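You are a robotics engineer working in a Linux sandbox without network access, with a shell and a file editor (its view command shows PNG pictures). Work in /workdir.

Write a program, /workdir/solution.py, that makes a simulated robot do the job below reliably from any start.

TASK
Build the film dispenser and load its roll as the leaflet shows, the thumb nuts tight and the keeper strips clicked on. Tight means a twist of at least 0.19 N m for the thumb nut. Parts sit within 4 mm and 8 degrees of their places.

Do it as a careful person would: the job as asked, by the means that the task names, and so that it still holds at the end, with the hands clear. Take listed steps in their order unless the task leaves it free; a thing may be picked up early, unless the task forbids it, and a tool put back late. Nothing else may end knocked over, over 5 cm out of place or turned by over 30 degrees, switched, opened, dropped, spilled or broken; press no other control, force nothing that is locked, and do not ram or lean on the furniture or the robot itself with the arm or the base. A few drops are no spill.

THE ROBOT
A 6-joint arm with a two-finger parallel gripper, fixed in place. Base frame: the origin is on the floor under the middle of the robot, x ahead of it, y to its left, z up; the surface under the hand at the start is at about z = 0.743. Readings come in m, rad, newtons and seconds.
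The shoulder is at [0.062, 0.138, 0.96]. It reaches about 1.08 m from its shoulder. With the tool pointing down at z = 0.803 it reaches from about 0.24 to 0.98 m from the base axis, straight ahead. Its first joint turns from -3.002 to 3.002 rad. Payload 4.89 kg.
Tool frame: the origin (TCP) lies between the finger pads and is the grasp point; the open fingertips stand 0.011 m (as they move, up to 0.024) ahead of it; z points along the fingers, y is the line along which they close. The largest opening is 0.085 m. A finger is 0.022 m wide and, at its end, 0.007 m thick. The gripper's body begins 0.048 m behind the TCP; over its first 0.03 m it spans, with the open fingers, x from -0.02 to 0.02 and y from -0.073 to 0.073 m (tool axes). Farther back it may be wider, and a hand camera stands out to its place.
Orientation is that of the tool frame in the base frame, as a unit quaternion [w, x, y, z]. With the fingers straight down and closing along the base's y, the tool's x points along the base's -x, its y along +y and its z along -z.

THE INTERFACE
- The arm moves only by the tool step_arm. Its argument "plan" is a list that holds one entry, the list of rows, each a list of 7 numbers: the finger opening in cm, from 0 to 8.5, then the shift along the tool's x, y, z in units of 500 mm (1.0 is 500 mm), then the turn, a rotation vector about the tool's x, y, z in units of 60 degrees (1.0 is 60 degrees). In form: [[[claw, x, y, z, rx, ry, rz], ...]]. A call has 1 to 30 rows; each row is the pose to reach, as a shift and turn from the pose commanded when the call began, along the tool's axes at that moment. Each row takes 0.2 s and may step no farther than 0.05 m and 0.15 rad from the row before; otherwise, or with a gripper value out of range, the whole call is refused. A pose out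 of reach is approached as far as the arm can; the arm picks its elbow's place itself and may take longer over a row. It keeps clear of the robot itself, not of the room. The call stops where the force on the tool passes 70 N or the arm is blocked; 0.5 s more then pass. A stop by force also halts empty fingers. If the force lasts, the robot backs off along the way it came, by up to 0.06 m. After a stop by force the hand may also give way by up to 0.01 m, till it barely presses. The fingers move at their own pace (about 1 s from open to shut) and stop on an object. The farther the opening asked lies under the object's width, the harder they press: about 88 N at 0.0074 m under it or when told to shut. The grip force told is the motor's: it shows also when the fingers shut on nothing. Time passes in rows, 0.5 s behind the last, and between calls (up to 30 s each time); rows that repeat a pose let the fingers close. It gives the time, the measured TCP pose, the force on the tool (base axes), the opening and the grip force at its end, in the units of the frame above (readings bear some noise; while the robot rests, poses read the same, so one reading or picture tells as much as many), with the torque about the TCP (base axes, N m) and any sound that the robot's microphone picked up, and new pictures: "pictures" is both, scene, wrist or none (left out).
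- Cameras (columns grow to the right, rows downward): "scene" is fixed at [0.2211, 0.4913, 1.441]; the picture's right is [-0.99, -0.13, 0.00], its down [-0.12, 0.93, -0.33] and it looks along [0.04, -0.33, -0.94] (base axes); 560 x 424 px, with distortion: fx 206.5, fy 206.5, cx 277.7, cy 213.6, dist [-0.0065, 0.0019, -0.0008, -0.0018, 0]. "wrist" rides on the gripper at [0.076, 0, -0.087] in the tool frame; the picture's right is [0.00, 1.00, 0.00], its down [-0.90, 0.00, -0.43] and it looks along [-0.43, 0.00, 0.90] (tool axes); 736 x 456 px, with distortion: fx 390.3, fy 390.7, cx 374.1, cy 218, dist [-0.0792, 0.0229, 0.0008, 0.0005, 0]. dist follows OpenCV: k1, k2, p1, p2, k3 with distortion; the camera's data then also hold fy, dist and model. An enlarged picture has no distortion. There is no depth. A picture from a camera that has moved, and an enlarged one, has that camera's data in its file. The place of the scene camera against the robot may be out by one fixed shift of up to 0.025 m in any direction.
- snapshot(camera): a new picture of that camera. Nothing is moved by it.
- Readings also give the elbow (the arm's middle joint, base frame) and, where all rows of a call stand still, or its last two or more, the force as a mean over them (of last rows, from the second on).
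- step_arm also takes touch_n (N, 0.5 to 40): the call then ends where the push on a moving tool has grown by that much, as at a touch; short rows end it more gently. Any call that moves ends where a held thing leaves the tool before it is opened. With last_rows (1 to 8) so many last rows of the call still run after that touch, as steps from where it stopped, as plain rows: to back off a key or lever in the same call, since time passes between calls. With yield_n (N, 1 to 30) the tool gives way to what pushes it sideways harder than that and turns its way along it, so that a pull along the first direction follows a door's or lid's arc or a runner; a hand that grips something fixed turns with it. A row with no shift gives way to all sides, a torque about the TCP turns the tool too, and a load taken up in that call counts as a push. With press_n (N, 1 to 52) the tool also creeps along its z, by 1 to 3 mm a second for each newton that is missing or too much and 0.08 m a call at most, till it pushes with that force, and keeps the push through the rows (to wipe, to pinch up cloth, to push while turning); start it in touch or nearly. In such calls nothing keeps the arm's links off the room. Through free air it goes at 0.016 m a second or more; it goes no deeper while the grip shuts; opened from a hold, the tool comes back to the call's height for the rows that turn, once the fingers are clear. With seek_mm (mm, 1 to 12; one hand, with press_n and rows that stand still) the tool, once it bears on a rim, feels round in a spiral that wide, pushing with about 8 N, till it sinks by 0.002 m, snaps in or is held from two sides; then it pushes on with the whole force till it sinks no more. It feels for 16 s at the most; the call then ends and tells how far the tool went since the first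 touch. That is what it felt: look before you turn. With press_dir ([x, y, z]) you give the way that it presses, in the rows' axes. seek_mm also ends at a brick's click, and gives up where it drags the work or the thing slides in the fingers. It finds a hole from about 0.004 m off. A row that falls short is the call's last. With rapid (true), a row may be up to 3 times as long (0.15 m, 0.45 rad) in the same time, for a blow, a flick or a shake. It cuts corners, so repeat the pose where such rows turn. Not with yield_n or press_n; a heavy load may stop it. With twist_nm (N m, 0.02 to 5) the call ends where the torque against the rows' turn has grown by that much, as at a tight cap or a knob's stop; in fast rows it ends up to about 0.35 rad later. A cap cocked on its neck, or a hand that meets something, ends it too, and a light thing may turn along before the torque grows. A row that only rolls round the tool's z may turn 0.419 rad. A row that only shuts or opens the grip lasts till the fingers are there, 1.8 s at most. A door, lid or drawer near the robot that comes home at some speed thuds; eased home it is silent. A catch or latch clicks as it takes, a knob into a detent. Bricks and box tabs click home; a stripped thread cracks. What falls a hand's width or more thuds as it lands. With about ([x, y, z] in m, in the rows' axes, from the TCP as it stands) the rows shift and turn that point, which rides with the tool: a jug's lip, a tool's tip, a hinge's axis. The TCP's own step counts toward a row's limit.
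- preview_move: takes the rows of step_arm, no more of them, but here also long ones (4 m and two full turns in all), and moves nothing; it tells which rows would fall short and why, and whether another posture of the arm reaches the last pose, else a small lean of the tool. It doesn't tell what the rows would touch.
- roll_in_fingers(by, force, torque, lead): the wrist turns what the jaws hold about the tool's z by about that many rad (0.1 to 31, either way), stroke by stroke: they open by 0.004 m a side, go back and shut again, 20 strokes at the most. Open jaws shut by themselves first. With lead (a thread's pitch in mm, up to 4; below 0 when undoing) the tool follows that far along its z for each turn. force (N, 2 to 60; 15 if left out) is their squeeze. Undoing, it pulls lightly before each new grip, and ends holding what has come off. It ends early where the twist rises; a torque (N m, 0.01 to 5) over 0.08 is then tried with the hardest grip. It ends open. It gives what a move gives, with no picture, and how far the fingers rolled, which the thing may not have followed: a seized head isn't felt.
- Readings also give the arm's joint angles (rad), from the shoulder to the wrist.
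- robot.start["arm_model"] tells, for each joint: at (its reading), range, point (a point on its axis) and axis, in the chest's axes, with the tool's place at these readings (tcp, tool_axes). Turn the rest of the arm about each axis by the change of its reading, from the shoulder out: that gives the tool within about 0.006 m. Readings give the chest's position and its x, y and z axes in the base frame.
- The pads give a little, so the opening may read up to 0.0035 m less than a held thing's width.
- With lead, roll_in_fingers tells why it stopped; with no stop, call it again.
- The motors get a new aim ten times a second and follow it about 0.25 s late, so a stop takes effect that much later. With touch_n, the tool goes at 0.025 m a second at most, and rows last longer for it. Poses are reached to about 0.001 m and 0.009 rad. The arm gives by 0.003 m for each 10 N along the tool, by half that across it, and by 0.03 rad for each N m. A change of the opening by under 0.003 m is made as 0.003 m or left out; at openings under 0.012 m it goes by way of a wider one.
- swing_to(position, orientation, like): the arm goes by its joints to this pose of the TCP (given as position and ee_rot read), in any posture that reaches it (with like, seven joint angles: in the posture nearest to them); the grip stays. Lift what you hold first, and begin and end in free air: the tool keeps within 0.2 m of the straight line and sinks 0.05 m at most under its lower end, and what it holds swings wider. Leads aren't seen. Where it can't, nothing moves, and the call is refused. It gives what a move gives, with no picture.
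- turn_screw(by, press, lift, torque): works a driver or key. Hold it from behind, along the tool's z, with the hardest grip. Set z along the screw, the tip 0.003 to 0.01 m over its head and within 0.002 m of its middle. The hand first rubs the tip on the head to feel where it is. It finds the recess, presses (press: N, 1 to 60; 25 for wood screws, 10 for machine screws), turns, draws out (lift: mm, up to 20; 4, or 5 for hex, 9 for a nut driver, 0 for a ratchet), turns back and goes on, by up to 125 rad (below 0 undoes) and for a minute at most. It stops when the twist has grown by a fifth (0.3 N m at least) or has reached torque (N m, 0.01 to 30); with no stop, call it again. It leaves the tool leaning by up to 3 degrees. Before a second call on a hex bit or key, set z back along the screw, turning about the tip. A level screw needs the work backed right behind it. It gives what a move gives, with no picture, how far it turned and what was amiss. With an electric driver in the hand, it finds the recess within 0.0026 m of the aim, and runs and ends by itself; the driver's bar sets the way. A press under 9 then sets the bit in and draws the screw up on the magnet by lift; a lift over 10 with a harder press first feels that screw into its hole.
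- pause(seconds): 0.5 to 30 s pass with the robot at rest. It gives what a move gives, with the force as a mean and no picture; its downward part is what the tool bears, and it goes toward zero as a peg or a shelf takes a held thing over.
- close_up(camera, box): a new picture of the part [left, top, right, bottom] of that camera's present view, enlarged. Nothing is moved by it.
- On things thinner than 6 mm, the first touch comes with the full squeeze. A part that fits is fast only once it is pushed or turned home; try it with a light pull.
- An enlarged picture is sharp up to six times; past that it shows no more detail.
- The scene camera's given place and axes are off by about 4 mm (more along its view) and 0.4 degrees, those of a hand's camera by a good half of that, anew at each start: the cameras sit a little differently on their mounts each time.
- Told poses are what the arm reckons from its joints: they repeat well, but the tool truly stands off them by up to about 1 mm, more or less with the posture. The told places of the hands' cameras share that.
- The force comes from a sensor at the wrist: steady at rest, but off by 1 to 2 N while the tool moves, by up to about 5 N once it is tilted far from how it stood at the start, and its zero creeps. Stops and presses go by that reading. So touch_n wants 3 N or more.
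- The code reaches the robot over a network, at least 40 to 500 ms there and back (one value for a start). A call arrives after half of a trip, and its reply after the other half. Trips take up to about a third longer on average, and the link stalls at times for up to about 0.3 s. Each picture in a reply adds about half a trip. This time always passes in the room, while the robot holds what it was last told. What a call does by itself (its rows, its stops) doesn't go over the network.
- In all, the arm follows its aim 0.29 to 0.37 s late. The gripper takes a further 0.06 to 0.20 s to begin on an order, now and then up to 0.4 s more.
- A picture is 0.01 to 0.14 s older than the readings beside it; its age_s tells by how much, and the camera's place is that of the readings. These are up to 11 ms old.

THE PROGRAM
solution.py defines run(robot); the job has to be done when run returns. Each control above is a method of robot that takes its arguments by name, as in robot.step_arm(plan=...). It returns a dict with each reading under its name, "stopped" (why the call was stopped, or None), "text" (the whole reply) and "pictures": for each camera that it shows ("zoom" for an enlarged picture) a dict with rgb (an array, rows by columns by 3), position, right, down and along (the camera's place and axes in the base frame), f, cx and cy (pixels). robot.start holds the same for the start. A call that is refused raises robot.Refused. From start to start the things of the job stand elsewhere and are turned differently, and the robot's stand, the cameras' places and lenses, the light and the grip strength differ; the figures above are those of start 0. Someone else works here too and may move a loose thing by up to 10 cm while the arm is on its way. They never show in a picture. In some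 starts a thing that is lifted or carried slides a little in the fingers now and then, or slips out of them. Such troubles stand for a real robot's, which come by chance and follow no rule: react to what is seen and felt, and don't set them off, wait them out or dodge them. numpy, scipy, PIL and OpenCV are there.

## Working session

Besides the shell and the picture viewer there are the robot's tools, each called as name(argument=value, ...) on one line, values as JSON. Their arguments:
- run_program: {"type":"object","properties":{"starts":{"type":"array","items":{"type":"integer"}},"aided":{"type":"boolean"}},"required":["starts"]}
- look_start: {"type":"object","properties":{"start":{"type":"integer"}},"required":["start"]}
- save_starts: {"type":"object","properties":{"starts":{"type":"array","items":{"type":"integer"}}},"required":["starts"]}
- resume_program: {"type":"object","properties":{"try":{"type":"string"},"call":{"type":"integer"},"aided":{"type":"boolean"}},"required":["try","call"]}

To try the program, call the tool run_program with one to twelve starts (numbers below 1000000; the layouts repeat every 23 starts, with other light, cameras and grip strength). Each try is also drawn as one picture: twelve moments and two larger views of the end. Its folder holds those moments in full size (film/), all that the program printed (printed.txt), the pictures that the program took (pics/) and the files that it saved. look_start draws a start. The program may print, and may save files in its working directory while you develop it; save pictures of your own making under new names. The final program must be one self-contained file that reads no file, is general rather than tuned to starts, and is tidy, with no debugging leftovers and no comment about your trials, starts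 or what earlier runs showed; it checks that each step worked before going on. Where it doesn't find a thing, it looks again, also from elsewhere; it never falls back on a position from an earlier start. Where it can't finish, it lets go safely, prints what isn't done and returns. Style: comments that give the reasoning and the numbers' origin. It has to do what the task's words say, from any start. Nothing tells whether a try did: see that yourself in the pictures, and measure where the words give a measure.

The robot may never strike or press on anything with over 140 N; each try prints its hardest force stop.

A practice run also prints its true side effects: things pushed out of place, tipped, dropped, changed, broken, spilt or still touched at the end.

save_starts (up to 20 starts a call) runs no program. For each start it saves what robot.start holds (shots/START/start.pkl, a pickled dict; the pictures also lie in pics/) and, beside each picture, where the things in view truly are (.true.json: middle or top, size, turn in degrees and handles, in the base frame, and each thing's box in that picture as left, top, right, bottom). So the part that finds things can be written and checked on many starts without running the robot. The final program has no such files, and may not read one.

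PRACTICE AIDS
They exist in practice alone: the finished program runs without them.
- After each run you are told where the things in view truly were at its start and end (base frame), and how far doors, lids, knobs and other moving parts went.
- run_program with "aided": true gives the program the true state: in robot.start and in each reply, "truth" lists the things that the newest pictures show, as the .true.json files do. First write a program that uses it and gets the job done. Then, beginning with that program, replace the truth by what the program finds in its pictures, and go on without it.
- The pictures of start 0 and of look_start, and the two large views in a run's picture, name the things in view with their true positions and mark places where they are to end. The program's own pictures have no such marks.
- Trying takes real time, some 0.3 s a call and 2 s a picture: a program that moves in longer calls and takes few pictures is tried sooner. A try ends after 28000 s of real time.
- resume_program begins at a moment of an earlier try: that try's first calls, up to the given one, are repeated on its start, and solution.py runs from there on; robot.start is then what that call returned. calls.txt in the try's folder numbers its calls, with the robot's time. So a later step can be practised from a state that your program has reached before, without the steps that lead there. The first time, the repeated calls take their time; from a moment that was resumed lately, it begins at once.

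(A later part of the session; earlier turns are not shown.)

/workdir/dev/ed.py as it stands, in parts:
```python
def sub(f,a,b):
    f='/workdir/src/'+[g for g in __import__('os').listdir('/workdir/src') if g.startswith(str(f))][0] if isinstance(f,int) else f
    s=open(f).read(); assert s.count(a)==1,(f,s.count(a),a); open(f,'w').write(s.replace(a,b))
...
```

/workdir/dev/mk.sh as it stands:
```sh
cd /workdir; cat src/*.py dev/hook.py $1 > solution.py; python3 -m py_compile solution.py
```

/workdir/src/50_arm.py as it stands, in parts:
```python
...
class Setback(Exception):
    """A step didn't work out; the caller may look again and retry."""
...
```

```bash
cd /workdir; cat src/60_eyes.py
```

```text
# --------------------------------------------------------------------------
# Looking. All of it is done with the wrist camera, whose mount is measured
# against the base.
# --------------------------------------------------------------------------

class Eyes:
    # The fingers fill the picture's lower part, so things are put above its middle.
    AIM = unit([0, -0.17, 1])

    def __init__(self, robot, pilot):
        self.robot, self.pilot, self.arm, self.world = robot, pilot, pilot.arm, pilot.world
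        self.mount = inverse(self.arm.pose) @ Picture(robot.start["pictures"]["wrist"]).told
        self.mount_error = np.eye(4)
        self.colours = self.bench = None
        self.tours, self.false_leads = 0, []

    def look(self, zoom=False):
        if zoom:
            rows, columns = np.shape(self.robot.start["pictures"]["wrist"]["rgb"])[:2]
            box = [int(0.135 * columns), 0, int(0.865 * columns), int(0.73 * rows)]
            data = self.robot.close_up(camera="wrist", box=box)["pictures"]["zoom"]
        else:
            data = self.robot.snapshot(camera="wrist")["pictures"]["wrist"]
        fingers = Body("hand", self.arm.pose, MM, hand_shape(int(round(self.arm.width / MM)), True))
        return Picture(data, self.mount_error, [fingers])

    def view(self, target, distance, roll=0.0, pointing=-UP, zoom=False):
        """A picture of target. The tool leans outward, or stays farther off, where it has to."""
        arm = self.arm
        for farther, lean in itertools.product((0, 0.04, 0.08, 0.14, 0.2), np.arange(0, 0.9, 0.1)):
            along, place = unit(pointing + lean * arm.outward(target)), np.array(target, float)
            for _ in range(3):
                pose = arm.pose_with(place, along, np.clip(roll, -2.7, 2.7))
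                place += target - apply(pose @ self.mount, self.AIM * (distance + farther))
                place += max(0.0, 0.3 - arm.radius(place)) * arm.outward(place)
            if arm.reaches(pose, 0.01) and self.pilot.free(pose, 20 * MM, WIDE_OPEN):
                self.pilot.travel(pose, WIDE_OPEN)
                return self.look(zoom)
        raise Setback("no place to look from")

    # ---- The base ----

    def find_base(self):
        """Sweeps round the robot until a pale plate shows, and makes sure of it from above."""
        arm, height = self.arm, TABLE_GUESS + BASE.top * MM
        scales = np.geomspace(0.92, 1.24, 6) * MM
        ahead = bearing(arm.outward(arm.place))
        for radius, swing in itertools.product((0.65, 0.8, 0.5), (0, 30, -30, -60, 60, -90, 90)):
            target = arm.shoulder * (1, 1, 0) + radius * level(ahead + swing * DEG) + height * UP
            for least in (0.55, 0.7, 0.7):
                picture = self.view(target, 0.46)
                score, base = spot_base(picture, target, scales)
                if score < least:
                    break
                if length(base.place - target) < 0.05:
                    fit = max((Fit(base.at(base.pose @ turn(z=angle)), [picture], (5 * MM, 5 * MM, 12 * MM, 0, 0, 0.03))
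                               for angle in (0, np.pi)), key=lambda fit: fit.support)
                    if fit.support > 0.7:
                        self.world.base = fit.body
                        return picture
                target = np.array([*base.place[:2], height])
        raise Setback("the base was not found")

    def measure_base(self):
        """Measures the base and the camera's mount together, from views all round and a touch."""
        world, arm = self.world, self.arm
        pictures = [self.view(world.base.middle, distance, roll * DEG, unit(lean * arm.outward(world.base.place) - UP), True)
                    for distance, roll, lean in ((0.42, 0, 0), (0.3, 85, 0), (0.28, 155, 0), (0.22, 0, 0.25), (0.3, -85, 0))
                    if roll < 90 or arm.radius(world.base.place) < 0.8]
        # The outline is the same either way round; the studs and the socket tell which it is.
        base = max((Fit(world.base.at(world.base.pose @ turn(z=angle)), pictures[:1], (3 * MM, 3 * MM, 5 * MM, 0, 0, 0.01))
                    for angle in (0, np.pi)), key=lambda fit: fit.support).body
        error, fits = self.mount_error, []
        for picture in pictures:
            fits.append(Fit(base, [Picture(picture.data, error, picture.hand)], (5 * MM, 5 * MM, 7 * MM, 0.006, 0.006, 0.01)))
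            base, error = calibrate(base, error, fits)
        fits = [Fit(base, [Picture(picture.data, error, picture.hand)], (MM, MM, MM, 0.002, 0.002, 0.003))
                for picture in pictures]
        if any(fit.support < 0.6 or length(fit.change[:3]) > 2 * MM for fit in fits):
            raise Setback("the views of the base don't agree")
        world.base = base
        touched = self.feel(base.to_world((0, 0, BASE.top)))
        world.base, self.mount_error = calibrate(base, error, fits, touched)

    def feel(self, point):
        """The point, near this one, at which the shut fingertips meet something on their way down."""
        arm = self.arm
        above = arm.pose_with(point + (fingertip(0) + 15 * MM) * UP, -UP, 0)
        self.pilot.travel(above, 0.0)
        arm.tare()
        felt = arm.move(raised(above, -30 * MM), speed=0.015, touch_n=4)
        if felt:
            arm.rows([arm.commanded] * 3, press_n=4)
        touched = arm.place - fingertip(0) * UP
        arm.move(above)
        if not felt:
            raise Setback("the base is not where it was seen")
        return touched

    def locate_base(self, picture, others=()):
        """Follows the base as it slides a little under the work. False if the picture doesn't bear it out."""
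        world = self.world
        for spread in ((MM, MM, 0, 0, 0, 0.005), (6 * MM, 6 * MM, 0, 0, 0, 0.03)):
            fit = Fit(world.base, [picture], spread, others, riders=world.on_base())
            if fit.presence > 0.7:
                world.base = fit.body
                return True
        return False

    def find_base_again(self):
        """Finds the base, with all that is on it, after somebody has moved it."""
        world, old = self.world, self.world.base
        size = 2 * old.scale * np.array([BASE.half_length, BASE.half_width])
        for roll in (0, 1.2, -1.2):
            picture = self.view(old.middle, 0.55, roll)
            view = TopView(picture, old.to_world((0, 0, BASE.top)), 0.36, 4 * MM)
            covered = (1 - self.colours.maps(picture)["table"]) * (1 - picture.silhouette([world.leaflet]))
            held = self.pilot.bodies(self.arm.pose)[2:]
            fits = []
            for _, place in view.patches(view.of(covered), size, 45, 0.3, 2):
                for angle in (0, np.pi):
                    base = old.at(raised(place, -BASE.top * old.scale) @ turn(z=angle))
                    fits.append(Fit(base, [picture], (12 * MM, 12 * MM, 0, 0, 0, 0.06), held,
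                                    riders=[part.moved(base.pose) for part in world.fitted.values()]))
            fit = max(fits, key=lambda fit: fit.support, default=None)
            if fit and fit.presence > 0.7:
                world.base = fit.body
                return
        raise Setback("the base was not found again")

    # ---- The loose parts ----

    def set_up(self):
        """Finds the base, the leaflet and the parts."""
        world = self.world
        self.colours = Colours(self.find_base(), world.base)
        # The base stands about square to the bench, whose frame has y away from the robot.
        outward = bearing(self.arm.outward(world.base.place))
        outward += wrap(bearing(world.base.pose[:3, 1]) - outward, np.pi / 2)
        self.bench, self.tours = shift(*world.base.place) @ turn(z=outward - np.pi / 2), 0
        pictures = list(self.tour())
        leaflet = spot_leaflet(pictures, self.colours, world.base, level(outward))
        if not leaflet:
            raise Setback("the leaflet was not found")
        world.leaflet = leaflet
        self.measure_base()
        pictures = [Picture(picture.data, self.mount_error, picture.hand) for picture in pictures]
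        world.leaflet = spot_leaflet(pictures, self.colours, world.base, level(outward)) or leaflet
        world.outline = spot_table(pictures, self.colours, world.base.place)
        self.locate_rest(pictures, [self.take_stock(picture) for picture in pictures], world.base.place, 0.7)

    def tour(self):
        """Overlapping pictures of the whole bench. Each tour looks from other places than the last."""
        aside, back, roll = ((0, 0, 0), (0.18, -0.08, 0.6), (-0.18, 0.08, -0.6))[self.tours % 3]
        self.tours += 1
        for column, x in enumerate((-0.38, 0, 0.38)):
            for y in (-0.22, -0.06, 0.1, 0.26)[::(-1) ** column]:
                target = apply(self.bench, (x + aside, y + back, 0))
                # This roll lays the picture's long side along the bench.
                square = wrap(bearing(self.arm.outward(target)) - bearing(self.bench[:3, 1])) - 0.25
                yield self.view(target, 0.48, square + roll)

    def take_stock(self, picture, radius=0.42):
        """Strikes out the parts that the picture shows to be gone and enters those that it shows."""
        world, maps = self.world, loose_maps(picture, self.colours, self.world)
        for part in list(world.loose):
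            top = part.skin[part.skin[:, 2] >= part.middle[2]]
            if picture.shows(top, world.fixed()).mean() > 0.8 and cover(picture, maps, part) < 0.35:
                del world.loose[part]
        centre = picture.on_level(picture.to_pixels(self.AIM), world.table)
        for quality, part in sorted(spot_parts(picture, maps, centre, radius, world), key=lambda entry: -entry[0]):
            if world.inside_edge(part.middle) > -0.05 and (quality > SURE or not any(
                    same_place(part, other) for other in self.false_leads if other.kind == part.kind)):
                world.add(part, quality)
        return maps

    def search(self, kind, near):
        """Looks round near, then over the base and then the whole bench, till all parts of this kind are found."""
        world = self.world
        places = [np.array([*point[:2], world.table]) for point in (near, world.base.place)]
        views = (self.view(place, 0.4, roll) for place in places for roll in (0, 1.5, -1.5))
        for picture in itertools.chain(views, self.tour()):
            self.take_stock(picture)
            if world.all_found(kind):
                break

    def two_views(self, part):
        """Pictures of a part from either side of its length, which together tell its height."""
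        arm = self.arm
        long = length((part.bounds[1] - part.bounds[0])[:2])
        outward = arm.outward(part.middle)
        across = part.level_frame[:3, 1] if part.kind not in ROUND else np.cross(UP, outward)
        across *= 1 if across @ outward >= 0 else -1
        first = self.view(part.middle, 0.21 + 0.5 * long, 0, unit(-UP - 0.3 * across))
        return [first, self.view(part.middle, 0.21 + 0.5 * long, 0, unit(arm.pose[:3, 2] + 0.57 * across))]

    def side_views(self, part):
        """Enlarged pictures of a long part's two flanks, from about 45 degrees."""
        for side in np.outer((1, -1), part.level_frame[:3, 1]):
            # The camera is turned to the outside, where its own tilt adds to that of the tool.
            pointing, y = unit(-UP - 0.55 * side), np.cross(side, UP)
            roll = self.arm.roll_of(make_pose(part.middle, np.column_stack([np.cross(y, pointing), y, pointing])))
            yield self.view(part.middle, 0.21, roll, pointing, zoom=True)

    def inspect(self, guess):
        """The part's exact pose; what lies round it is entered too."""
        world = self.world
        pictures = self.two_views(guess)
        maps = [self.take_stock(picture, 0.22) for picture in pictures]
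        near = [part for part in world.loose if part.kind == guess.kind and length(part.middle - guess.middle) < 0.03]
        guess = min(near, key=lambda part: length(part.middle - guess.middle), default=guess)
        world.loose.pop(guess, None)
        fit = fit_closely(guess, pictures, maps, world)
        if fit.presence < 0.6 or min(cover(*view, fit.body) for view in zip(pictures, maps)) < 0.4:
            self.false_leads.append(guess)
            raise Lost(f"the {guess.kind} is not where it seemed to be", guess)
        part = pocket_down(fit.body, list(self.side_views(fit.body))) if guess.kind == "keeper" else fit.body
        world.add(part, 1.0)
        self.locate_rest(pictures, maps, part.middle, 0.16)
        return part

    def locate_rest(self, pictures, maps, centre, radius):
        """Renews what is known of the rest within radius of centre."""
        world = self.world
        points = [spot_wood(*view, centre, radius, world) for view in zip(pictures, maps)]
        if world.rest:
            points.append(world.rest.skin[length((world.rest.skin - centre)[:, :2]) > radius])
        world.rest = Cloud(np.vstack(points)) if sum(map(len, points)) else None

    def last_look(self, part):
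        """The part as seen from just above it; somebody may have moved it while the arm was on its way."""
        world, picture = self.world, self.look()
        maps = loose_maps(picture, self.colours, world)
        fit = Fit(part, with_maps([picture], [maps], part.kind), (MM, MM, 0, 0, 0, 0.01 * (part.kind not in ROUND)),
                  world.fixed(), part.level_frame)
        if fit.presence < 0.5:
            del world.loose[part]
            raise Lost(f"the {part.kind} has been moved", part)
        return fit.body

    def locate_held(self, picture):
        """Measures the held part, which may have slid or turned between the pads, and returns it."""
        arm, world = self.arm, self.world
        part, pads = world.held.moved(arm.pose), arm.pose @ shift(z=fingertip(arm.width) - 6 * MM)
        still = Fit(part, [picture], (MM, 0.6 * MM, 0.6 * MM, 0.004, 0.008, 0.006), frame=pads)
        slid = Fit(part, [picture], (6 * MM, 0.6 * MM, 4 * MM, 0.01, 0.12, 0.01), frame=pads)
        fit = slid if slid.support > still.support + 0.08 else still
        if part.kind in RODS:
            fit = fit_ends(fit.body, [picture])
        if fit.presence < 0.58:
            raise Setback(f"the {part.kind} has shifted in the fingers")
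        world.held = in_hand(part.at(fit.body.pose), arm.pose)
        return world.held.moved(arm.pose)

    def locate_seat(self, step, picture, held):
        """The step's seat, measured on the very part that takes it: the cheeks have play on their studs."""
        world, seat = self.world, step.seat(self.world.base)
        if step.kind in RODS:
            return seat
        bodies = [world.base, *world.on_base()]
        cheeks = [body for body in bodies if body.kind == "cheek" and step.kind == "keeper"]
        taker = min(cheeks, key=lambda cheek: length(cheek.place - seat.place), default=world.base)
        others = [held, *(body for body in bodies if body is not taker)]
        fit = Fit(taker, [picture], (0.5 * MM, 0.5 * MM, 0, 0, 0, 0.004), others, seat.pose)
        return seat.at(seat.pose @ nudge(fit.change))

    def views_along_slots(self, target, distance):
        """Pictures of the base from its left, its right and above; the first two show the floors of the slots."""
        along = make_pose(target, self.world.base.pose[:3, :3]) @ turn(x=np.pi)
        roll = wrap(self.arm.roll_of(along), np.pi)
        for roll in (roll, roll - np.copysign(np.pi, roll), 0):
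            picture = self.view(target, distance, roll)
            if not self.locate_base(picture):
                self.find_base_again()
                raise Setback("the base has been moved")
            yield picture

    def sees_fitted(self, step, picture):
        """Whether the picture shows the step's part in its seat, or None if that is hidden."""
        world, seat = self.world, step.seat(self.world.base)
        others = [world.base, *(part.moved(world.base.pose) for name, part in world.fitted.items() if name != step.name)]
        fit = Fit(seat, [picture], (MM, 0 if step.kind == "bar" else MM, 0.5 * MM, 0.005, 0.005, 0.005), others)
        if fit.share_seen < 0.3:
            return None
        if step.kind == "bar":
            # A bar's dark flank may not show against the shade under it, but a slot without a pin shows blue.
            x = (BAR.half_body + BAR.half_length) / 2
            pins = seat.to_world([[(side * x, y, BAR.pin_radius) for y in (0, -1.5, 1.5)] for side in (-1, 1)])
            empty = sample(self.colours.maps(picture)["cheek"], picture.project(pins)).min(1) > 0.9
            return fit.presence > 0.3 and not empty.any() if picture.shows(pins[:, 0], others).all() else None
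        part = fit_ends(fit.body, [picture], others).body if step.kind in RODS else fit.body
        return fit.presence > 0.55 and step.holds(world.base, part)
```

```bash
cd /workdir; cat dev/hook.py; cat dev/drop.py; cat dev/ed.py
```

```text
# ---------------- dev hooks ----------------
import time,pickle,traceback,sys
np.set_printoptions(suppress=True,precision=1,linewidth=250)
_LOG=open('log.txt','w'); _T0=time.time(); _S=SimpleNamespace(n=0,clock=0,truth=None,pics=0,b=None)
def _log(*a): print(f'[{_S.n} {_S.clock:.0f}s]',*a,file=_LOG,flush=True)
_STD=('clock','position','ee_rot','force','moment','width','gripper_force','joint angles','elbow','chest position','chest axes','mean force',"joints allow a turn about the tool's z of")
_NAME={'base':'dispenser base','cheek':'side cheek','nut':'thumb nut','keeper':'keeper strip','post':'dish post','dish':'cup dish','roller':'cradle roller','bar':'guide bar','roll':'narrow film roll'}
class _Robot:
    def __init__(s,r): s.r=r; s.start=r.start; s.Refused=r.Refused
    def __getattr__(s,k):
        def f(**kw):
            _S.n+=1; r=getattr(s.r,k)(**kw); _S.clock=r.get('clock',_S.clock)
            if k in('snapshot','close_up'): _S.truth=r.get('truth'); return r
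            extra=[l[:110] for l in r['text'].split('\n') if l.split(':')[0] not in _STD and l.strip()]
            opts={a:b for a,b in kw.items() if a not in('plan','press_dir')}
            if extra or opts: _log('  ',k,opts,np.array(r['position'])*1000,'F',np.array(r['force']),'Mz',r['moment'][2],'w',r['width'],r['gripper_force'],extra)
            return r
        return f
def _err(b):
    T=[t for t in _S.truth or [] if t['name']==_NAME.get(b.kind)]
    if not T: return ''
    c=b.to_world(np.mean([np.vstack(skins_of(b.shape)).min(0),np.vstack(skins_of(b.shape)).max(0)],0))
    t=min(T,key=lambda t:length(c-t['centre'])); return f"err {(c-t['centre'])*1000} tilt {t['tilt']}"
_Fit=Fit.__init__
def _fit(s,body,pictures,spread,*a,**k):
    _Fit(s,body,pictures,spread,*a,**k)
    fr=sys._getframe(1)
    while fr.f_code.co_name.startswith('<'): fr=fr.f_back
    who=fr.f_code.co_name
    if who in('fit_lying','fit_ends'): return
    _log('  fit',who,body.kind,'%.2f/%.2f'%(s.support,s.presence),'n',sum(len(p.points) for p in s.probes),s.change*1000,_err(s.body),'pic',[getattr(p,'no',0) for p in pictures][:2])
    for p in s.probes:
        if hasattr(p.picture,'no'):
            im=_S.ims.setdefault(p.picture.no,p.picture.rgb[:,:,2::-1].astype(np.uint8).copy())
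            for q,o in zip(p.pixels,p.matches(1.5)[0]): cv2.circle(im,tuple(int(round(v*16)) for v in q),12,(0,255,0) if o else (0,0,255),-1,cv2.LINE_AA,4)
            cv2.imwrite(f'o{p.picture.no:04d}.jpg',im)
    for k in list(_S.ims)[:-3]: del _S.ims[k]
_S.ims={}
Fit.__init__=_fit
def _wrap(cls,name,show):
    f=getattr(cls,name)
    def g(s,*a,**k):
        t=time.process_time(); r=f(s,*a,**k); show(s,a,r,time.process_time()-t); return r
    setattr(cls,name,g)
def _looked(s,a,r,t):
    r.no=_S.n; d={k:v for k,v in r.data.items() if k!='rgb'}; w=s.world
    pack=lambda b:b and (b.kind,b.pose,b.scale)
    _S.shots[r.no]=dict(data=d,tool=s.arm.pose,width=s.arm.width,C=s.mount_error,truth=_S.truth,base=pack(w.base),held=pack(w.held),fitted={k:pack(v) for k,v in w.fitted.items()},loose=[(pack(b),q) for b,q in w.loose.items()],leaflet=(w.leaflet.pose,w.leaflet.scale,w.leaflet.shape.boxes),colours=s.colours and vars(s.colours),bench=s.bench,held_width=s.arm.held_width,opening=s.arm.opening)
_S.shots={}
_wrap(Eyes,'look',_looked)
_wrap(Planner,'grip',lambda s,a,r,t:_log(' grip',a[0].kind,a[0].middle*1000,'r %.2f'%s.arm.radius(a[0].middle),r and 'cost %.1f fits %d lean %.0f roll %.1f open+%.0f'%(r.cost,r.fits,np.arccos(min(1,-r.pose[2,2]))/DEG,s.arm.roll_of(r.pose),(r.opening-r.width)*1000),'t %.1f'%t))
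_wrap(Builder,'lower',lambda s,a,r,t:_log(' lower short %.1f'%(r*1000)))
_wrap(Eyes,'set_up',lambda s,a,r,t:_log('SETUP scale %.4f'%(s.world.base.scale*1000),s.world.base.place*1000,' '.join(sorted(b.kind+('' if upright(b) else 'L')+'%.0f'%(100*q) for b,q in s.world.loose.items())),'cpu %.0f'%t))
_wrap(Eyes,'feel',lambda s,a,r,t:_log(' feel %.1f'%((r[2]-a[0][2])*1000)))
_wrap(Eyes,'sees_fitted',lambda s,a,r,t:_log(' sees',a[0].name,r))
_fe=fit_ends
def fit_ends(rod,*a):
    f=_fe(rod,*a); _log('  ends',rod.kind,'%.2f/%.2f'%(f.support,f.presence),f.count,'%.1f'%(length(f.body.place-rod.place)*1000),_err(f.body)); return f
_print=print
def print(*a,**k):
    if 'file' not in k:
        _log('PRINT',*a)
        if str(a[0]).endswith(': done'): return
    _print(*a,**k)
_run=run
def run(robot):
    try: _run(_Robot(robot))
    except Exception: _log(traceback.format_exc()); _print(traceback.format_exc()[-600:])
    pickle.dump(_S.shots,open('shots.pkl','wb'))
    _print('calls',_S.n,'clock',_S.clock,'wall %.0f cpu %.0f'%(time.time()-_T0,time.process_time()))

# ---- dev: injected drops ----
_D=SimpleNamespace(plan=None,seen=set(),rng=None,b=None)
_P_DROP=0.4
_pick=Builder.pick
def _pick2(s,part,step):
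    if _D.rng is None: _D.rng=np.random.default_rng(int(np.asarray(s.robot.start['pictures']['wrist']['rgb']).sum()))
    _D.plan=None; _D.b=s; g=_pick(s,part,step)
    if step.name not in _D.seen and _D.rng.random()<_P_DROP*(0.5 if step.kind=='nut' else 1):
        _D.plan=['base',_D.rng.integers(0,12)] if _D.rng.random()<0.6 else ['any',_D.rng.integers(0,25)]
    _D.seen.add(step.name); return g
Builder.pick=_pick2
_rows=Arm.rows
def _rows2(s,poses,openings=None,**o):
    w=_D.b and _D.b.world
    if _D.plan and w.held and not o and not openings:
        for k,p in enumerate(poses):
            if _D.plan[0]=='any' or w.floor(w.held.moved(p).middle)>w.table: _D.plan[1]-=1
            if _D.plan[1]<0 and k<27:
                shut=s.opening; b=w.held.moved(p); _D.plan=None
                poses=(poses+poses[-1:]*3)[:k+3]
                _rows(s,poses,[shut]*k+[min(_D.b.grip.width+4*MM,WIDE_OPEN)]*3)
                _rows(s,[s.commanded]*3)
                r=_rows(s,[s.commanded]*2,[shut]*2); r['stopped']='the held thing left the tool'
                _print(f'*DROP {b.kind} at',np.round(w.base.to_own(b.middle))); _log('INJECT',b.kind,np.round(w.base.to_own(b.middle)))
                return r
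    return _rows(s,poses,openings,**o)
Arm.rows=_rows2
Builder.ATTEMPTS=6
def sub(f,a,b):
    f='/workdir/src/'+[g for g in __import__('os').listdir('/workdir/src') if g.startswith(str(f))][0] if isinstance(f,int) else f
    s=open(f).read(); assert s.count(a)==1,(f,s.count(a),a); open(f,'w').write(s.replace(a,b))
def between(f,a,b,new):
    """replace from the start of a up to the start of b (b=None: to the end)"""
    f='/workdir/src/'+[g for g in __import__('os').listdir('/workdir/src') if g.startswith(str(f))][0] if isinstance(f,int) else f
    s=open(f).read(); assert s.count(a)==1,(f,s.count(a),a); i=s.index(a); j=len(s) if b is None else s.index(b,i+1)
    open(f,'w').write(s[:i]+new+s[j:])
```

```bash
cd /workdir; cat src/00_head.py src/30_parts.py; cat src/70_grips.py
```

```text
"""Builds the film dispenser as its leaflet shows and loads the roll."""

import collections
import contextlib
import copy
import functools
import itertools
from types import SimpleNamespace

import cv2
import numpy as np
from numpy.linalg import inv as inverse
from scipy.optimize import least_squares
from scipy.spatial import cKDTree
from scipy.spatial.transform import Rotation


# --------------------------------------------------------------------------
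# The kit. Its parts keep their proportions, so the figures below, measured in
# close-ups, are millimetres for a base 300 mm long; the program measures the
# base and scales them. Each part's origin is in the middle of its underside,
# z up, but a rod (roller, bar, roll) has it in its centre. Long parts lie along x.
# --------------------------------------------------------------------------

# The plate stands on feet; y points to the rear, where the cheeks go.
BASE = SimpleNamespace(half_length=149.85, half_width=103.9, underside=4.1, top=9.8, stud_x=126.6,
                       stud_row=36.7, stud_radius=2.85, stud_top=30.0, socket_y=-68.45,
                       socket_radius=13.95, socket_bore=8.8, socket_top=21.7)
# The wall stands on the foot's edge at -y. Each slot has a place along x and a floor.
CHEEK = SimpleNamespace(half_length=61.7, half_width=29.93, foot=4.2, wall=7.42, top=42.8, hole_x=31.75,
                        hole_y=14.05, hole_radius=3.43, roller_slot=19.65, roller_floor=20.2,
                        bar_slot=49.6, bar_floor=25.8, half_slot=4.3, chamfer=2.2)
NUT = SimpleNamespace(radius=11.8, top=16.7, collar_radius=7.5, collar=5.4, bore=3.2)
ROLLER = SimpleNamespace(radius=11.1, half_body=81.1, chamfer=1.1, pin_radius=3.8, half_length=90.6)
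BAR = SimpleNamespace(radius=6.05, half_body=81.1, chamfer=1.3, pin_radius=3.8, half_length=90.6)
# The film roll's "pins" are the ends of its card core.
ROLL = SimpleNamespace(radius=21.0, half_body=73.7, chamfer=0.5, pin_radius=17.85, half_length=75.95)
# A keeper has a pocket underneath that takes the top of a cheek's wall.
KEEPER = SimpleNamespace(half_length=65.05, half_width=6.55, top=11.9, pocket=3.7)
POST = SimpleNamespace(radius=8.4, shoulder=29.6, pin_radius=4.75, top=35.5)
DISH = SimpleNamespace(radius=35.55, inner=32.75, top=22.1, floor=5.4, hole=5.2)
RODS = {"roller": ROLLER, "bar": BAR, "roll": ROLL}

ROUND = ("nut", "post", "dish")
GREY_KINDS = ("nut", "bar", "keeper", "roll")


def stud_places():
    """The studs' feet on the base: rear left, rear right, front left, front right."""
    return [np.array([side * BASE.stud_x, BASE.stud_row + row * CHEEK.hole_x, BASE.top])
            for row in (1, -1) for side in (-1, 1)]


def base_shape():
    shape, x, y = Shape(), BASE.half_length, BASE.half_width
    shape.box((-x, -y, BASE.underside), (x, y, BASE.top))
    shape.frame(-x, x, -y, y, BASE.top)
    shape.frame(-x, x, -y, y, BASE.underside)
    for foot in stud_places():
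        shape.tube(foot, 2, BASE.stud_radius, BASE.stud_top - BASE.top - 1)
        shape.ring((*foot[:2], BASE.stud_top), 2, BASE.stud_radius - 1)
    shape.tube((0, BASE.socket_y, BASE.top), 2, BASE.socket_radius, BASE.socket_top - BASE.top, BASE.socket_bore)
    shape.ring((0, BASE.socket_y, BASE.socket_top), 2, BASE.socket_radius)
    return shape


def cheek_shape():
    shape, c = Shape(), CHEEK
    x, y, face = c.half_length, c.half_width, c.wall - c.half_width
    shape.box((-x, -y, 0), (x, y, c.foot))
    shape.frame(-x, x, face, y, c.foot)
    shape.frame(-x, x, -y, y, 0)
    slots = [(-c.bar_slot, c.bar_floor), (-c.roller_slot, c.roller_floor),
             (c.roller_slot, c.roller_floor), (c.bar_slot, c.bar_floor)]
    outline, left = [(-x, c.foot)], -x
    for middle, floor in [*slots, (x + c.half_slot, c.foot)]:
        right = middle - c.half_slot
        shape.box((left, -y, 0), (right, face, c.top - c.chamfer))
        shape.box((left + c.chamfer, -y, 0), (right - c.chamfer, face, c.top))
        outline += [(left, c.top - c.chamfer), (left + c.chamfer, c.top), (right - c.chamfer, c.top),
                    (right, c.top - c.chamfer), (right, floor)]
        left = middle + c.half_slot
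        if left < x:
            shape.box((right - 1, -y, 0), (left + 1, face, floor))
            outline.append((left, floor))
    for side in (-y, face):
        shape.line(*[(along, side, up) for along, up in outline])
    for side in (-1, 1):
        shape.ring((side * c.hole_x, c.hole_y, c.foot), 2, c.hole_radius)
    return shape


def nut_shape():
    shape = Shape()
    shape.tube((0, 0, NUT.collar), 2, NUT.radius, NUT.top - NUT.collar, NUT.bore)
    shape.tube((0, 0, 0), 2, NUT.collar_radius, NUT.collar, NUT.bore)
    for height, radius in ((NUT.top, NUT.radius), (NUT.top, NUT.bore), (NUT.collar, NUT.radius),
                           (0, NUT.collar_radius), (0, NUT.bore)):
        shape.ring((0, 0, height), 2, radius)
    return shape


def rod_shape(rod, ends_only=False):
    shape, straight = Shape(), rod.half_body - rod.chamfer
    shape.tube((-straight, 0, 0), 0, rod.radius, 2 * straight)
    if ends_only:
        shape.flanks = [(np.array([x, 0, 0]), 0, rod.radius, 8) for x in (-straight, straight - 8)]
    for side in (-1, 1):
        shape.tube((min(side * rod.half_body, side * rod.half_length), 0, 0), 0, rod.pin_radius,
                   rod.half_length - rod.half_body)
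        shape.ring((side * rod.half_body, 0, 0), 0, rod.radius - rod.chamfer)
        shape.ring((side * rod.half_length, 0, 0), 0, rod.pin_radius - 0.5)
    return shape


def keeper_shape():
    shape, x, y = Shape(), KEEPER.half_length, KEEPER.half_width
    shape.box((-x, -y, 0), (x, y, KEEPER.top))
    for height in (0, KEEPER.top):
        shape.frame(-x, x, -y, y, height)
    for corner in ((x, y), (x, -y), (-x, y), (-x, -y)):
        shape.line((*corner, 0), (*corner, KEEPER.top))
    return shape


def post_shape():
    shape = Shape()
    shape.tube((0, 0, 0), 2, POST.radius, POST.shoulder)
    shape.tube((0, 0, POST.shoulder), 2, POST.pin_radius, POST.top - POST.shoulder - 1.5)
    for height, radius in ((0, POST.radius), (POST.shoulder, POST.radius), (POST.top, POST.pin_radius - 1.2)):
        shape.ring((0, 0, height), 2, radius)
    return shape


def dish_shape():
    shape = Shape()
    shape.tube((0, 0, 0), 2, DISH.radius, DISH.top, DISH.inner)
    shape.tubes.append((np.zeros(3), 2, DISH.radius, DISH.floor, DISH.hole))
    for height, radius in ((0, DISH.radius), (DISH.top, DISH.radius), (DISH.top, DISH.inner),
                           (DISH.floor, DISH.inner), (DISH.floor, DISH.hole), (0, DISH.hole)):
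        shape.ring((0, 0, height), 2, radius)
    return shape


def kit_shapes():
    return {"base": base_shape(), "cheek": cheek_shape(), "nut": nut_shape(), "keeper": keeper_shape(),
            "post": post_shape(), "dish": dish_shape(), **{kind: rod_shape(rod) for kind, rod in RODS.items()}}


SHAPES = kit_shapes()
ROD_ENDS = {kind: rod_shape(rod, ends_only=True) for kind, rod in RODS.items()}

# The ways a part can come to lie, the right way up first. A cheek may rest on the edges of its
# foot and its wall, a nut on those of its collar and its knurl. A keeper's lies all look alike from above.
TENT = np.pi + np.arctan2(CHEEK.top - CHEEK.foot, 2 * CHEEK.half_width - CHEEK.wall)
ASKEW = np.arctan2(NUT.collar, NUT.radius - NUT.collar_radius)
LIES = {kind: [turn(x=tilt) for tilt in (0, *tilts)] for kind, tilts in {
    "cheek": (np.pi / 2, TENT), "nut": (ASKEW, np.pi / 2, np.pi), "post": (np.pi / 2,), "dish": (np.pi / 2, np.pi),
    **dict.fromkeys(("keeper", *RODS), ())}.items()}


def lying(kind, lie, scale):
    """The part lying that way on the plane z = 0, its middle over the origin."""
    body = Body(kind, lie, scale)
    return body.at(shift(*-body.middle[:2], -body.bounds[0][2]) @ lie)


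def upright(part):
    return part.kind in RODS or part.pose[2, 2] > 0.9


class Step(collections.namedtuple("Step", "name kind place angle")):
    """A part's place on the base, in the kit's millimetres, and its turn there."""

    def seat(self, base):
        return Body(self.kind, base.pose @ shift(*np.array(self.place) * base.scale) @ turn(z=self.angle), base.scale)

    def holds(self, base, part):
        """Whether the part is in its seat, well within the task's 4 mm and 8 degrees. A nut may still be up on its stud."""
        error = inverse(self.seat(base).pose) @ part.pose
        axes = (0,) if self.kind in RODS else (2,) if self.kind in ROUND else (0, 2)
        return (length(error[:2, 3]) < 3 * MM and -3 * MM < error[2, 3] < (10 if self.kind == "nut" else 3) * MM
                and upright(part) and all(abs(error[k, k]) > np.cos(5 * DEG) for k in axes))


def leaflet_steps():
    """The leaflet's steps in their order."""
    sides, rows = (("left", -1), ("right", 1)), (("rear", 1), ("front", -1))
    top, row = BASE.top, BASE.stud_row
    cheek_x = BASE.stud_x - CHEEK.hole_y
    wall_x = cheek_x - CHEEK.half_width + CHEEK.wall / 2
    roller_z, bar_z = top + CHEEK.roller_floor + ROLLER.pin_radius, top + CHEEK.bar_floor + BAR.pin_radius
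    roll_z = roller_z + np.sqrt((ROLL.radius + ROLLER.radius) ** 2 - CHEEK.roller_slot ** 2)
    return [
        *(Step(f"{side} cheek", "cheek", (x * cheek_x, row, top), -x * np.pi / 2) for side, x in sides),
        *(Step(f"{end} {side} nut", "nut", (x * BASE.stud_x, row + y * CHEEK.hole_x, top + CHEEK.foot), 0)
          for side, x in sides for end, y in rows),
        *(Step(f"{end} roller", "roller", (0, row + y * CHEEK.roller_slot, roller_z), 0) for end, y in rows),
        *(Step(f"{end} bar", "bar", (0, row + y * CHEEK.bar_slot, bar_z), 0) for end, y in rows),
        *(Step(f"{side} keeper", "keeper", (x * wall_x, row, top + CHEEK.top - KEEPER.pocket), np.pi / 2)
          for side, x in sides),
        Step("film roll", "roll", (0, row, roll_z), 0),
        Step("post", "post", (0, BASE.socket_y, top), 0),
        Step("dish", "dish", (0, BASE.socket_y, top + POST.shoulder), 0)]


STEPS = leaflet_steps()


def fingertip(opening):
    """How far the fingertips stand ahead of the TCP.

    The fingers swing on 57.5 mm links, from 11 mm ahead when open to 24 mm when shut."""
    return np.sqrt(0.0575 ** 2 - (opening / 2 - 0.0055) ** 2) - 0.033


@functools.lru_cache(maxsize=None)
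def hand_shape(opening_mm, fingers_only=False):
    """The hand in the tool frame, in millimetres: pads, fingers, links, body and both cameras."""
    shape, pad, tip = Shape(), opening_mm / 2, fingertip(opening_mm * MM) / MM
    for side in (-1, 1):
        shape.box((-11, side * pad, tip - 38), (11, side * (pad + 7.5), tip))
        shape.box((-8, side * pad, tip - 38), (8, side * (pad + 11), tip - 4))
        shape.box((-8, side * pad, tip - 38), (8, side * (pad + 14), tip - 9))
        shape.box((-14, side * (pad + 1), tip - 55), (14, side * (pad + 22), tip - 34))
        shape.box((-20, side * (pad + 1), -75), (20, side * (pad + 33), tip - 41))
    if not fingers_only:
        shape.box((-20, -62, -110), (20, 62, -48))
        shape.tube((0, 0, -300), 2, 45, 235)
        shape.box((0, -20, -125), (102, 20, -80))
        shape.box((-90, -22, -135), (0, 22, -80))
    return shape


# --------------------------------------------------------------------------
# Choosing grips.
# --------------------------------------------------------------------------

# squeeze: how far under the part's width the fingers are sent (mm; 3 give about 25 N, 7 about 65 N).
# rim, rest: how far above its seat the part stops if it misses its place, and if it finds it
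# but is not yet pressed or screwed home (the kit's mm). lean: the most that the tool may lean
# against the part while fitting it (degrees).
Handling = collections.namedtuple("Handling", "squeeze rim rest lean")
HANDLING = {
    "cheek": Handling(7, BASE.stud_top - BASE.top, 0, 12),
    "nut": Handling(6, BASE.stud_top - BASE.top - CHEEK.foot, 7, 25),
    "roller": Handling(7, CHEEK.top - CHEEK.roller_floor + ROLLER.radius - ROLLER.pin_radius, 0, 12),
    "bar": Handling(8, CHEEK.top - CHEEK.bar_floor + BAR.radius - BAR.pin_radius, 0, 12),
    "keeper": Handling(9, KEEPER.pocket, 1.4, 0),
    "roll": Handling(3.5, 22, 0, 25),
    "post": Handling(8, BASE.socket_top - BASE.top, 2, 25),
    "dish": Handling(5, POST.top - POST.shoulder, 0, 25),
}

# cost ranks the grips; fits tells whether the part can be fitted in this grip or has to be set
# down and taken anew.
Grip = collections.namedtuple("Grip", "cost part pose width opening fits")


def pinches(part):
    """Where to pinch a part: (cost, place of the fingertips, closing direction, width, good for fitting)."""
    x, y, z = part.pose[:3, :3].T
    kind, scale = part.kind, part.scale
    if kind in RODS:
        rod, across = RODS[kind], unit(np.cross(UP, x))
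        # The camera can measure a held rod only if one end is right under it, 72 mm from the TCP.
        best = rod.half_length * scale - 72 * MM
        for way, off, tilt in itertools.product((1, -1), np.arange(-6, 5) * 12 * MM, (0, 14, -14, 28, -28)):
            if abs(best + off) < rod.half_body * scale - 12 * MM:
                closing = turn(*x * tilt * DEG)[:3, :3] @ across
                tip = part.place - way * (best + off) * x - (2.5 * MM + 0.12 * rod.radius * scale) * np.cross(x, closing)
                yield (abs(off) / 0.04 + abs(tilt) / 20, tip, way * closing, 2 * rod.radius * scale,
                       -MM < off < 0.03)
    elif kind == "cheek" and upright(part):
        tab = (CHEEK.roller_slot + CHEEK.bar_slot) / 2
        for way, along in itertools.product((1, -1), (0, tab, -tab)):
            tip = part.to_world((along, CHEEK.wall / 2 - CHEEK.half_width, CHEEK.top - 18))
            yield abs(along) / tab, tip, way * y, CHEEK.wall * scale, along == 0
    elif kind == "cheek":
        for way in (1, -1):
            yield 0, part.to_world((0, CHEEK.half_width - 18, CHEEK.foot / 2)), way * z, CHEEK.foot * scale, False
    elif kind == "keeper":
        wide, tall = 2 * KEEPER.half_width * scale, KEEPER.top * scale
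        closing, wide, tall = (y, wide, tall) if abs(y[2]) < 0.7 else (z, tall, wide)
        for way, along in itertools.product((1, -1), (0, 20, -20, 45, -45)):
            # One that has to be turned over is taken by its upper edge, which leaves the hand room to lean.
            tip = part.to_world((along, 0, KEEPER.top / 2)) + (3 * MM - tall / 2 if upright(part) else 1.5 * MM) * UP
            yield abs(along) / 40, tip, way * closing, wide, upright(part) and along == 0
    else:
        radius, height = {"nut": (NUT.radius, 4.5), "post": (POST.radius, 16), "dish": (DISH.radius, 6)}[kind]
        tip = part.to_world((0, 0, height)) if upright(part) else part.middle - 5 * MM * UP
        if abs(z[2]) > 0.7:
            closings = [unit(np.cross(z, level(angle))) for angle in np.arange(24) * 15 * DEG]
        else:
            closings = [way * unit(np.cross(z, UP)) for way in (1, -1)]
        for closing in closings:
            if 2 * radius * scale < WIDE_OPEN - 4 * MM:
                yield 0, tip, closing, 2 * radius * scale, upright(part)
            if kind == "dish" and upright(part):
                # The flat finger bridges the wall's hollow side, which makes the wall 2 mm thicker.
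                wall = (DISH.radius - DISH.inner) * scale + 2 * MM
                yield 1, tip + 3 * MM * z + (radius * scale - wall / 2) * closing, closing, wall, True


def drawn_back(pose, by):
    """The tool's pose moved up between its finger pads' planes."""
    closing = pose[:3, 1]
    return shift(*by * unit(UP - closing[2] * closing)) @ pose


def in_hand(part, tool):
    """The part in the tool's frame. A round one is spun about its axis to stand square to the fingers."""
    pose = inverse(tool) @ part.pose
    if part.kind in RODS:
        pose = pose @ turn(x=np.arctan2(pose[2, 1], -pose[2, 2]))
    elif part.kind in ROUND:
        pose = pose @ turn(z=np.arctan2(-pose[1, 0], pose[1, 1]))
    return part.at(pose)


class Planner:
    def __init__(self, pilot):
        self.pilot, self.arm, self.world = pilot, pilot.arm, pilot.world

    def room(self, pose, width, opening, but=None):
        """The hand's least gap to other things (6 mm at most) as it comes to this pose and shuts to width."""
        hands = [self.arm.hand(drawn_back(pose, by), wide) for by, wide in ((15 * MM, opening), (0, opening), (0, width))]
        return clearance([*hands, self.arm.wrist(pose)], self.world.obstacles(but), 6 * MM)

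    def workable(self, pose, width):
        """Whether the arm reaches the pose and the approach to it, and stays off the table."""
        arm = self.arm
        return (arm.reaches(pose) and arm.reaches(drawn_back(pose, 45 * MM)) and
                min(body.bounds[0][2] for body in (arm.hand(pose, width), arm.wrist(pose))) > self.world.table + 1.2 * MM)

    def placing(self, step, held, width):
        """(tool's pose in the seat's frame, opening to let go) for the best way to fit a held part, or None."""
        arm, seat = self.arm, step.seat(self.world.base).pose
        turns = {"cheek": 1, **dict.fromkeys(ROUND, 24)}.get(step.kind, 2)
        ways = [(abs(tilt) / 10, turn(z=2 * np.pi * k / turns) @ turn(x=tilt * DEG) @ inverse(held.pose))
                for k in range(turns) for tilt in ((0, 12, -12, 24, -24) if step.kind in RODS else (0,))]
        for _, way in sorted(ways, key=lambda entry: entry[0] + 0.2 * abs(arm.roll_of(seat @ entry[1]))):
            if self.workable(seat @ way, width):
                for gap, least in ((12 * MM, 3 * MM), (5 * MM, 0)):
                    if self.room(seat @ way, width, min(width + gap, WIDE_OPEN)) > least:
                        return way, min(width + gap, WIDE_OPEN)
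        return None

    def grip(self, part, step, failed=()):
        """The best grip on a part for this step, or None. Grips near the failed poses rank low."""
        options = []
        for (cost, tip, closing, width, fits), lean in itertools.product(pinches(part), (0, 12, -12, 25, -25, 36, -36, 44, -44)):
            pointing = unit(closing[2] * closing - UP)
            # A leaning finger is raised so that its lower corner, 11 mm off its middle, goes no deeper.
            pose = (make_pose(tip, np.column_stack([np.cross(closing, pointing), closing, pointing]))
                    @ shift(z=-11 * MM * abs(np.sin(lean * DEG))) @ turn(y=lean * DEG) @ shift(z=-fingertip(width)))
            if self.arm.reaches(pose):
                if part.kind in ROUND and not upright(part):
                    # The nearer to its top side it is taken, the farther the hand can turn it up.
                    cost += 10 * (1 + pose[:3, 2] @ part.pose[:3, 2])
                else:
                    cost += (lean / 20) ** 2 + abs(lean) / 20
                cost += 0.15 * abs(self.arm.roll_of(pose))
                cost += sum(1.5 * np.exp(-length(pose[:3, 3] - other[:3, 3]) / 0.02 - length(pose[:3, 1] - other[:3, 1]))
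                            for other in failed)
                options.append(Grip(cost, part, pose, width, None, fits and abs(lean) <= HANDLING[part.kind].lean))
        best = Grip(30, *[None] * 5)
        for grip in sorted(options, key=lambda grip: grip.cost):
            if grip.cost + 4 * (not grip.fits) >= best.cost or not self.workable(grip.pose, grip.width):
                continue
            tight, opening = min((max(0.0, 4 * MM - self.room(grip.pose, grip.width, opening, part)) / MM + narrow, opening)
                                 for narrow, gap in ((0, 18 * MM), (0.3, 11 * MM), (1, 6 * MM))
                                 for opening in [min(grip.width + gap, WIDE_OPEN)]
                                 if narrow == 1 or self.workable(grip.pose, opening))
            if grip.cost + tight < best.cost:
                fits = grip.fits and self.placing(step, in_hand(part, grip.pose), grip.width) is not None
                grip = grip._replace(cost=grip.cost + tight + 4 * (not fits), opening=opening, fits=fits)
                best = min(best, grip, key=lambda grip: grip.cost)
        return best if best.part else None

    def best_lie(self, width):
        """The held part on the plane z = 0, as near upright as the hand can bring it without touching that plane.

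        Let go there, it falls onto the nearest face, so a part that was upside down takes two goes.
        One that has slid up between the pads is let go a few millimetres over the plane."""
        held = self.world.held
        axis = np.eye(3)[1 if held.kind in ROUND else 0]
        for drop, tilt, way in itertools.product((MM, 15 * MM), np.arange(0, 181, 3) * DEG, (1, -1)):
            part = lying(held.kind, turn(*way * tilt * axis), held.scale)
            pose = part.pose @ inverse(held.pose)
            hand = self.arm.hand(pose, width)
            lift = max(0.0, MM - hand.bounds[0][2], 4 * MM - hand.skin[hand.to_own(hand.skin)[:, 2] < -20, 2].min())
            if pose[2, 2] < -0.5 and lift < drop:
                return part.at(raised(part.pose, lift))
        raise Setback("the part can't be set down")

    def setting_down(self, width):
        """The tool's pose that puts the held part on a free and handy spot of the table."""
        arm, world, held = self.arm, self.world, self.world.held
        resting = self.best_lie(width)
        spots = [arm.shoulder * (1, 1, 0) + radius * level(bearing(arm.outward(arm.place)) + swing * DEG) + world.table * UP
                 for radius in np.arange(0.45, 0.87, 0.04) for swing in range(-90, 91, 3)]
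        spots = sorted((spot for spot in spots if world.inside_edge(spot) > 0.07), key=lambda spot: length(spot - arm.place))
        for gap, spot in itertools.product((35 * MM, 22 * MM, 10 * MM), spots):
            if min(body.distance(spot[None])[0] for body in world.obstacles()) < gap:
                continue
            parts = [resting.moved(shift(*spot) @ turn(z=angle)) for angle in np.arange(12) * 30 * DEG]
            for part in sorted(parts, key=lambda part: abs(arm.roll_of(part.pose @ inverse(held.pose)))):
                pose = part.pose @ inverse(held.pose)
                if (arm.reaches(drawn_back(pose, 0.06), 0.02) and arm.wrist(pose).bounds[0][2] > world.table + 0.01
                        and clearance([part], world.obstacles(), gap) >= gap
                        and min(map(world.inside_edge, part.skin[::20])) > gap
                        and self.room(pose, width, width + 12 * MM) > 5 * MM):
                    return pose
        raise Setback("there is no room to set the part down")
```

```bash
cd /workdir; python3 - <<'E'
exec(open('dev/ed.py').read())
sub(60,"""        if fit.presence < 0.58:
            raise Setback(f"the {part.kind} has shifted in the fingers")""","""        # Some 80 % of a held part's edges show; only 65 % of a bar's, which is as dark as the shade under it.
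        if fit.presence < (0.58 if part.kind == "bar" else 0.7):
            raise Setback(f"the {part.kind} has shifted in the fingers")""")
E
sh dev/mk.sh
```

```text
(no output)
```

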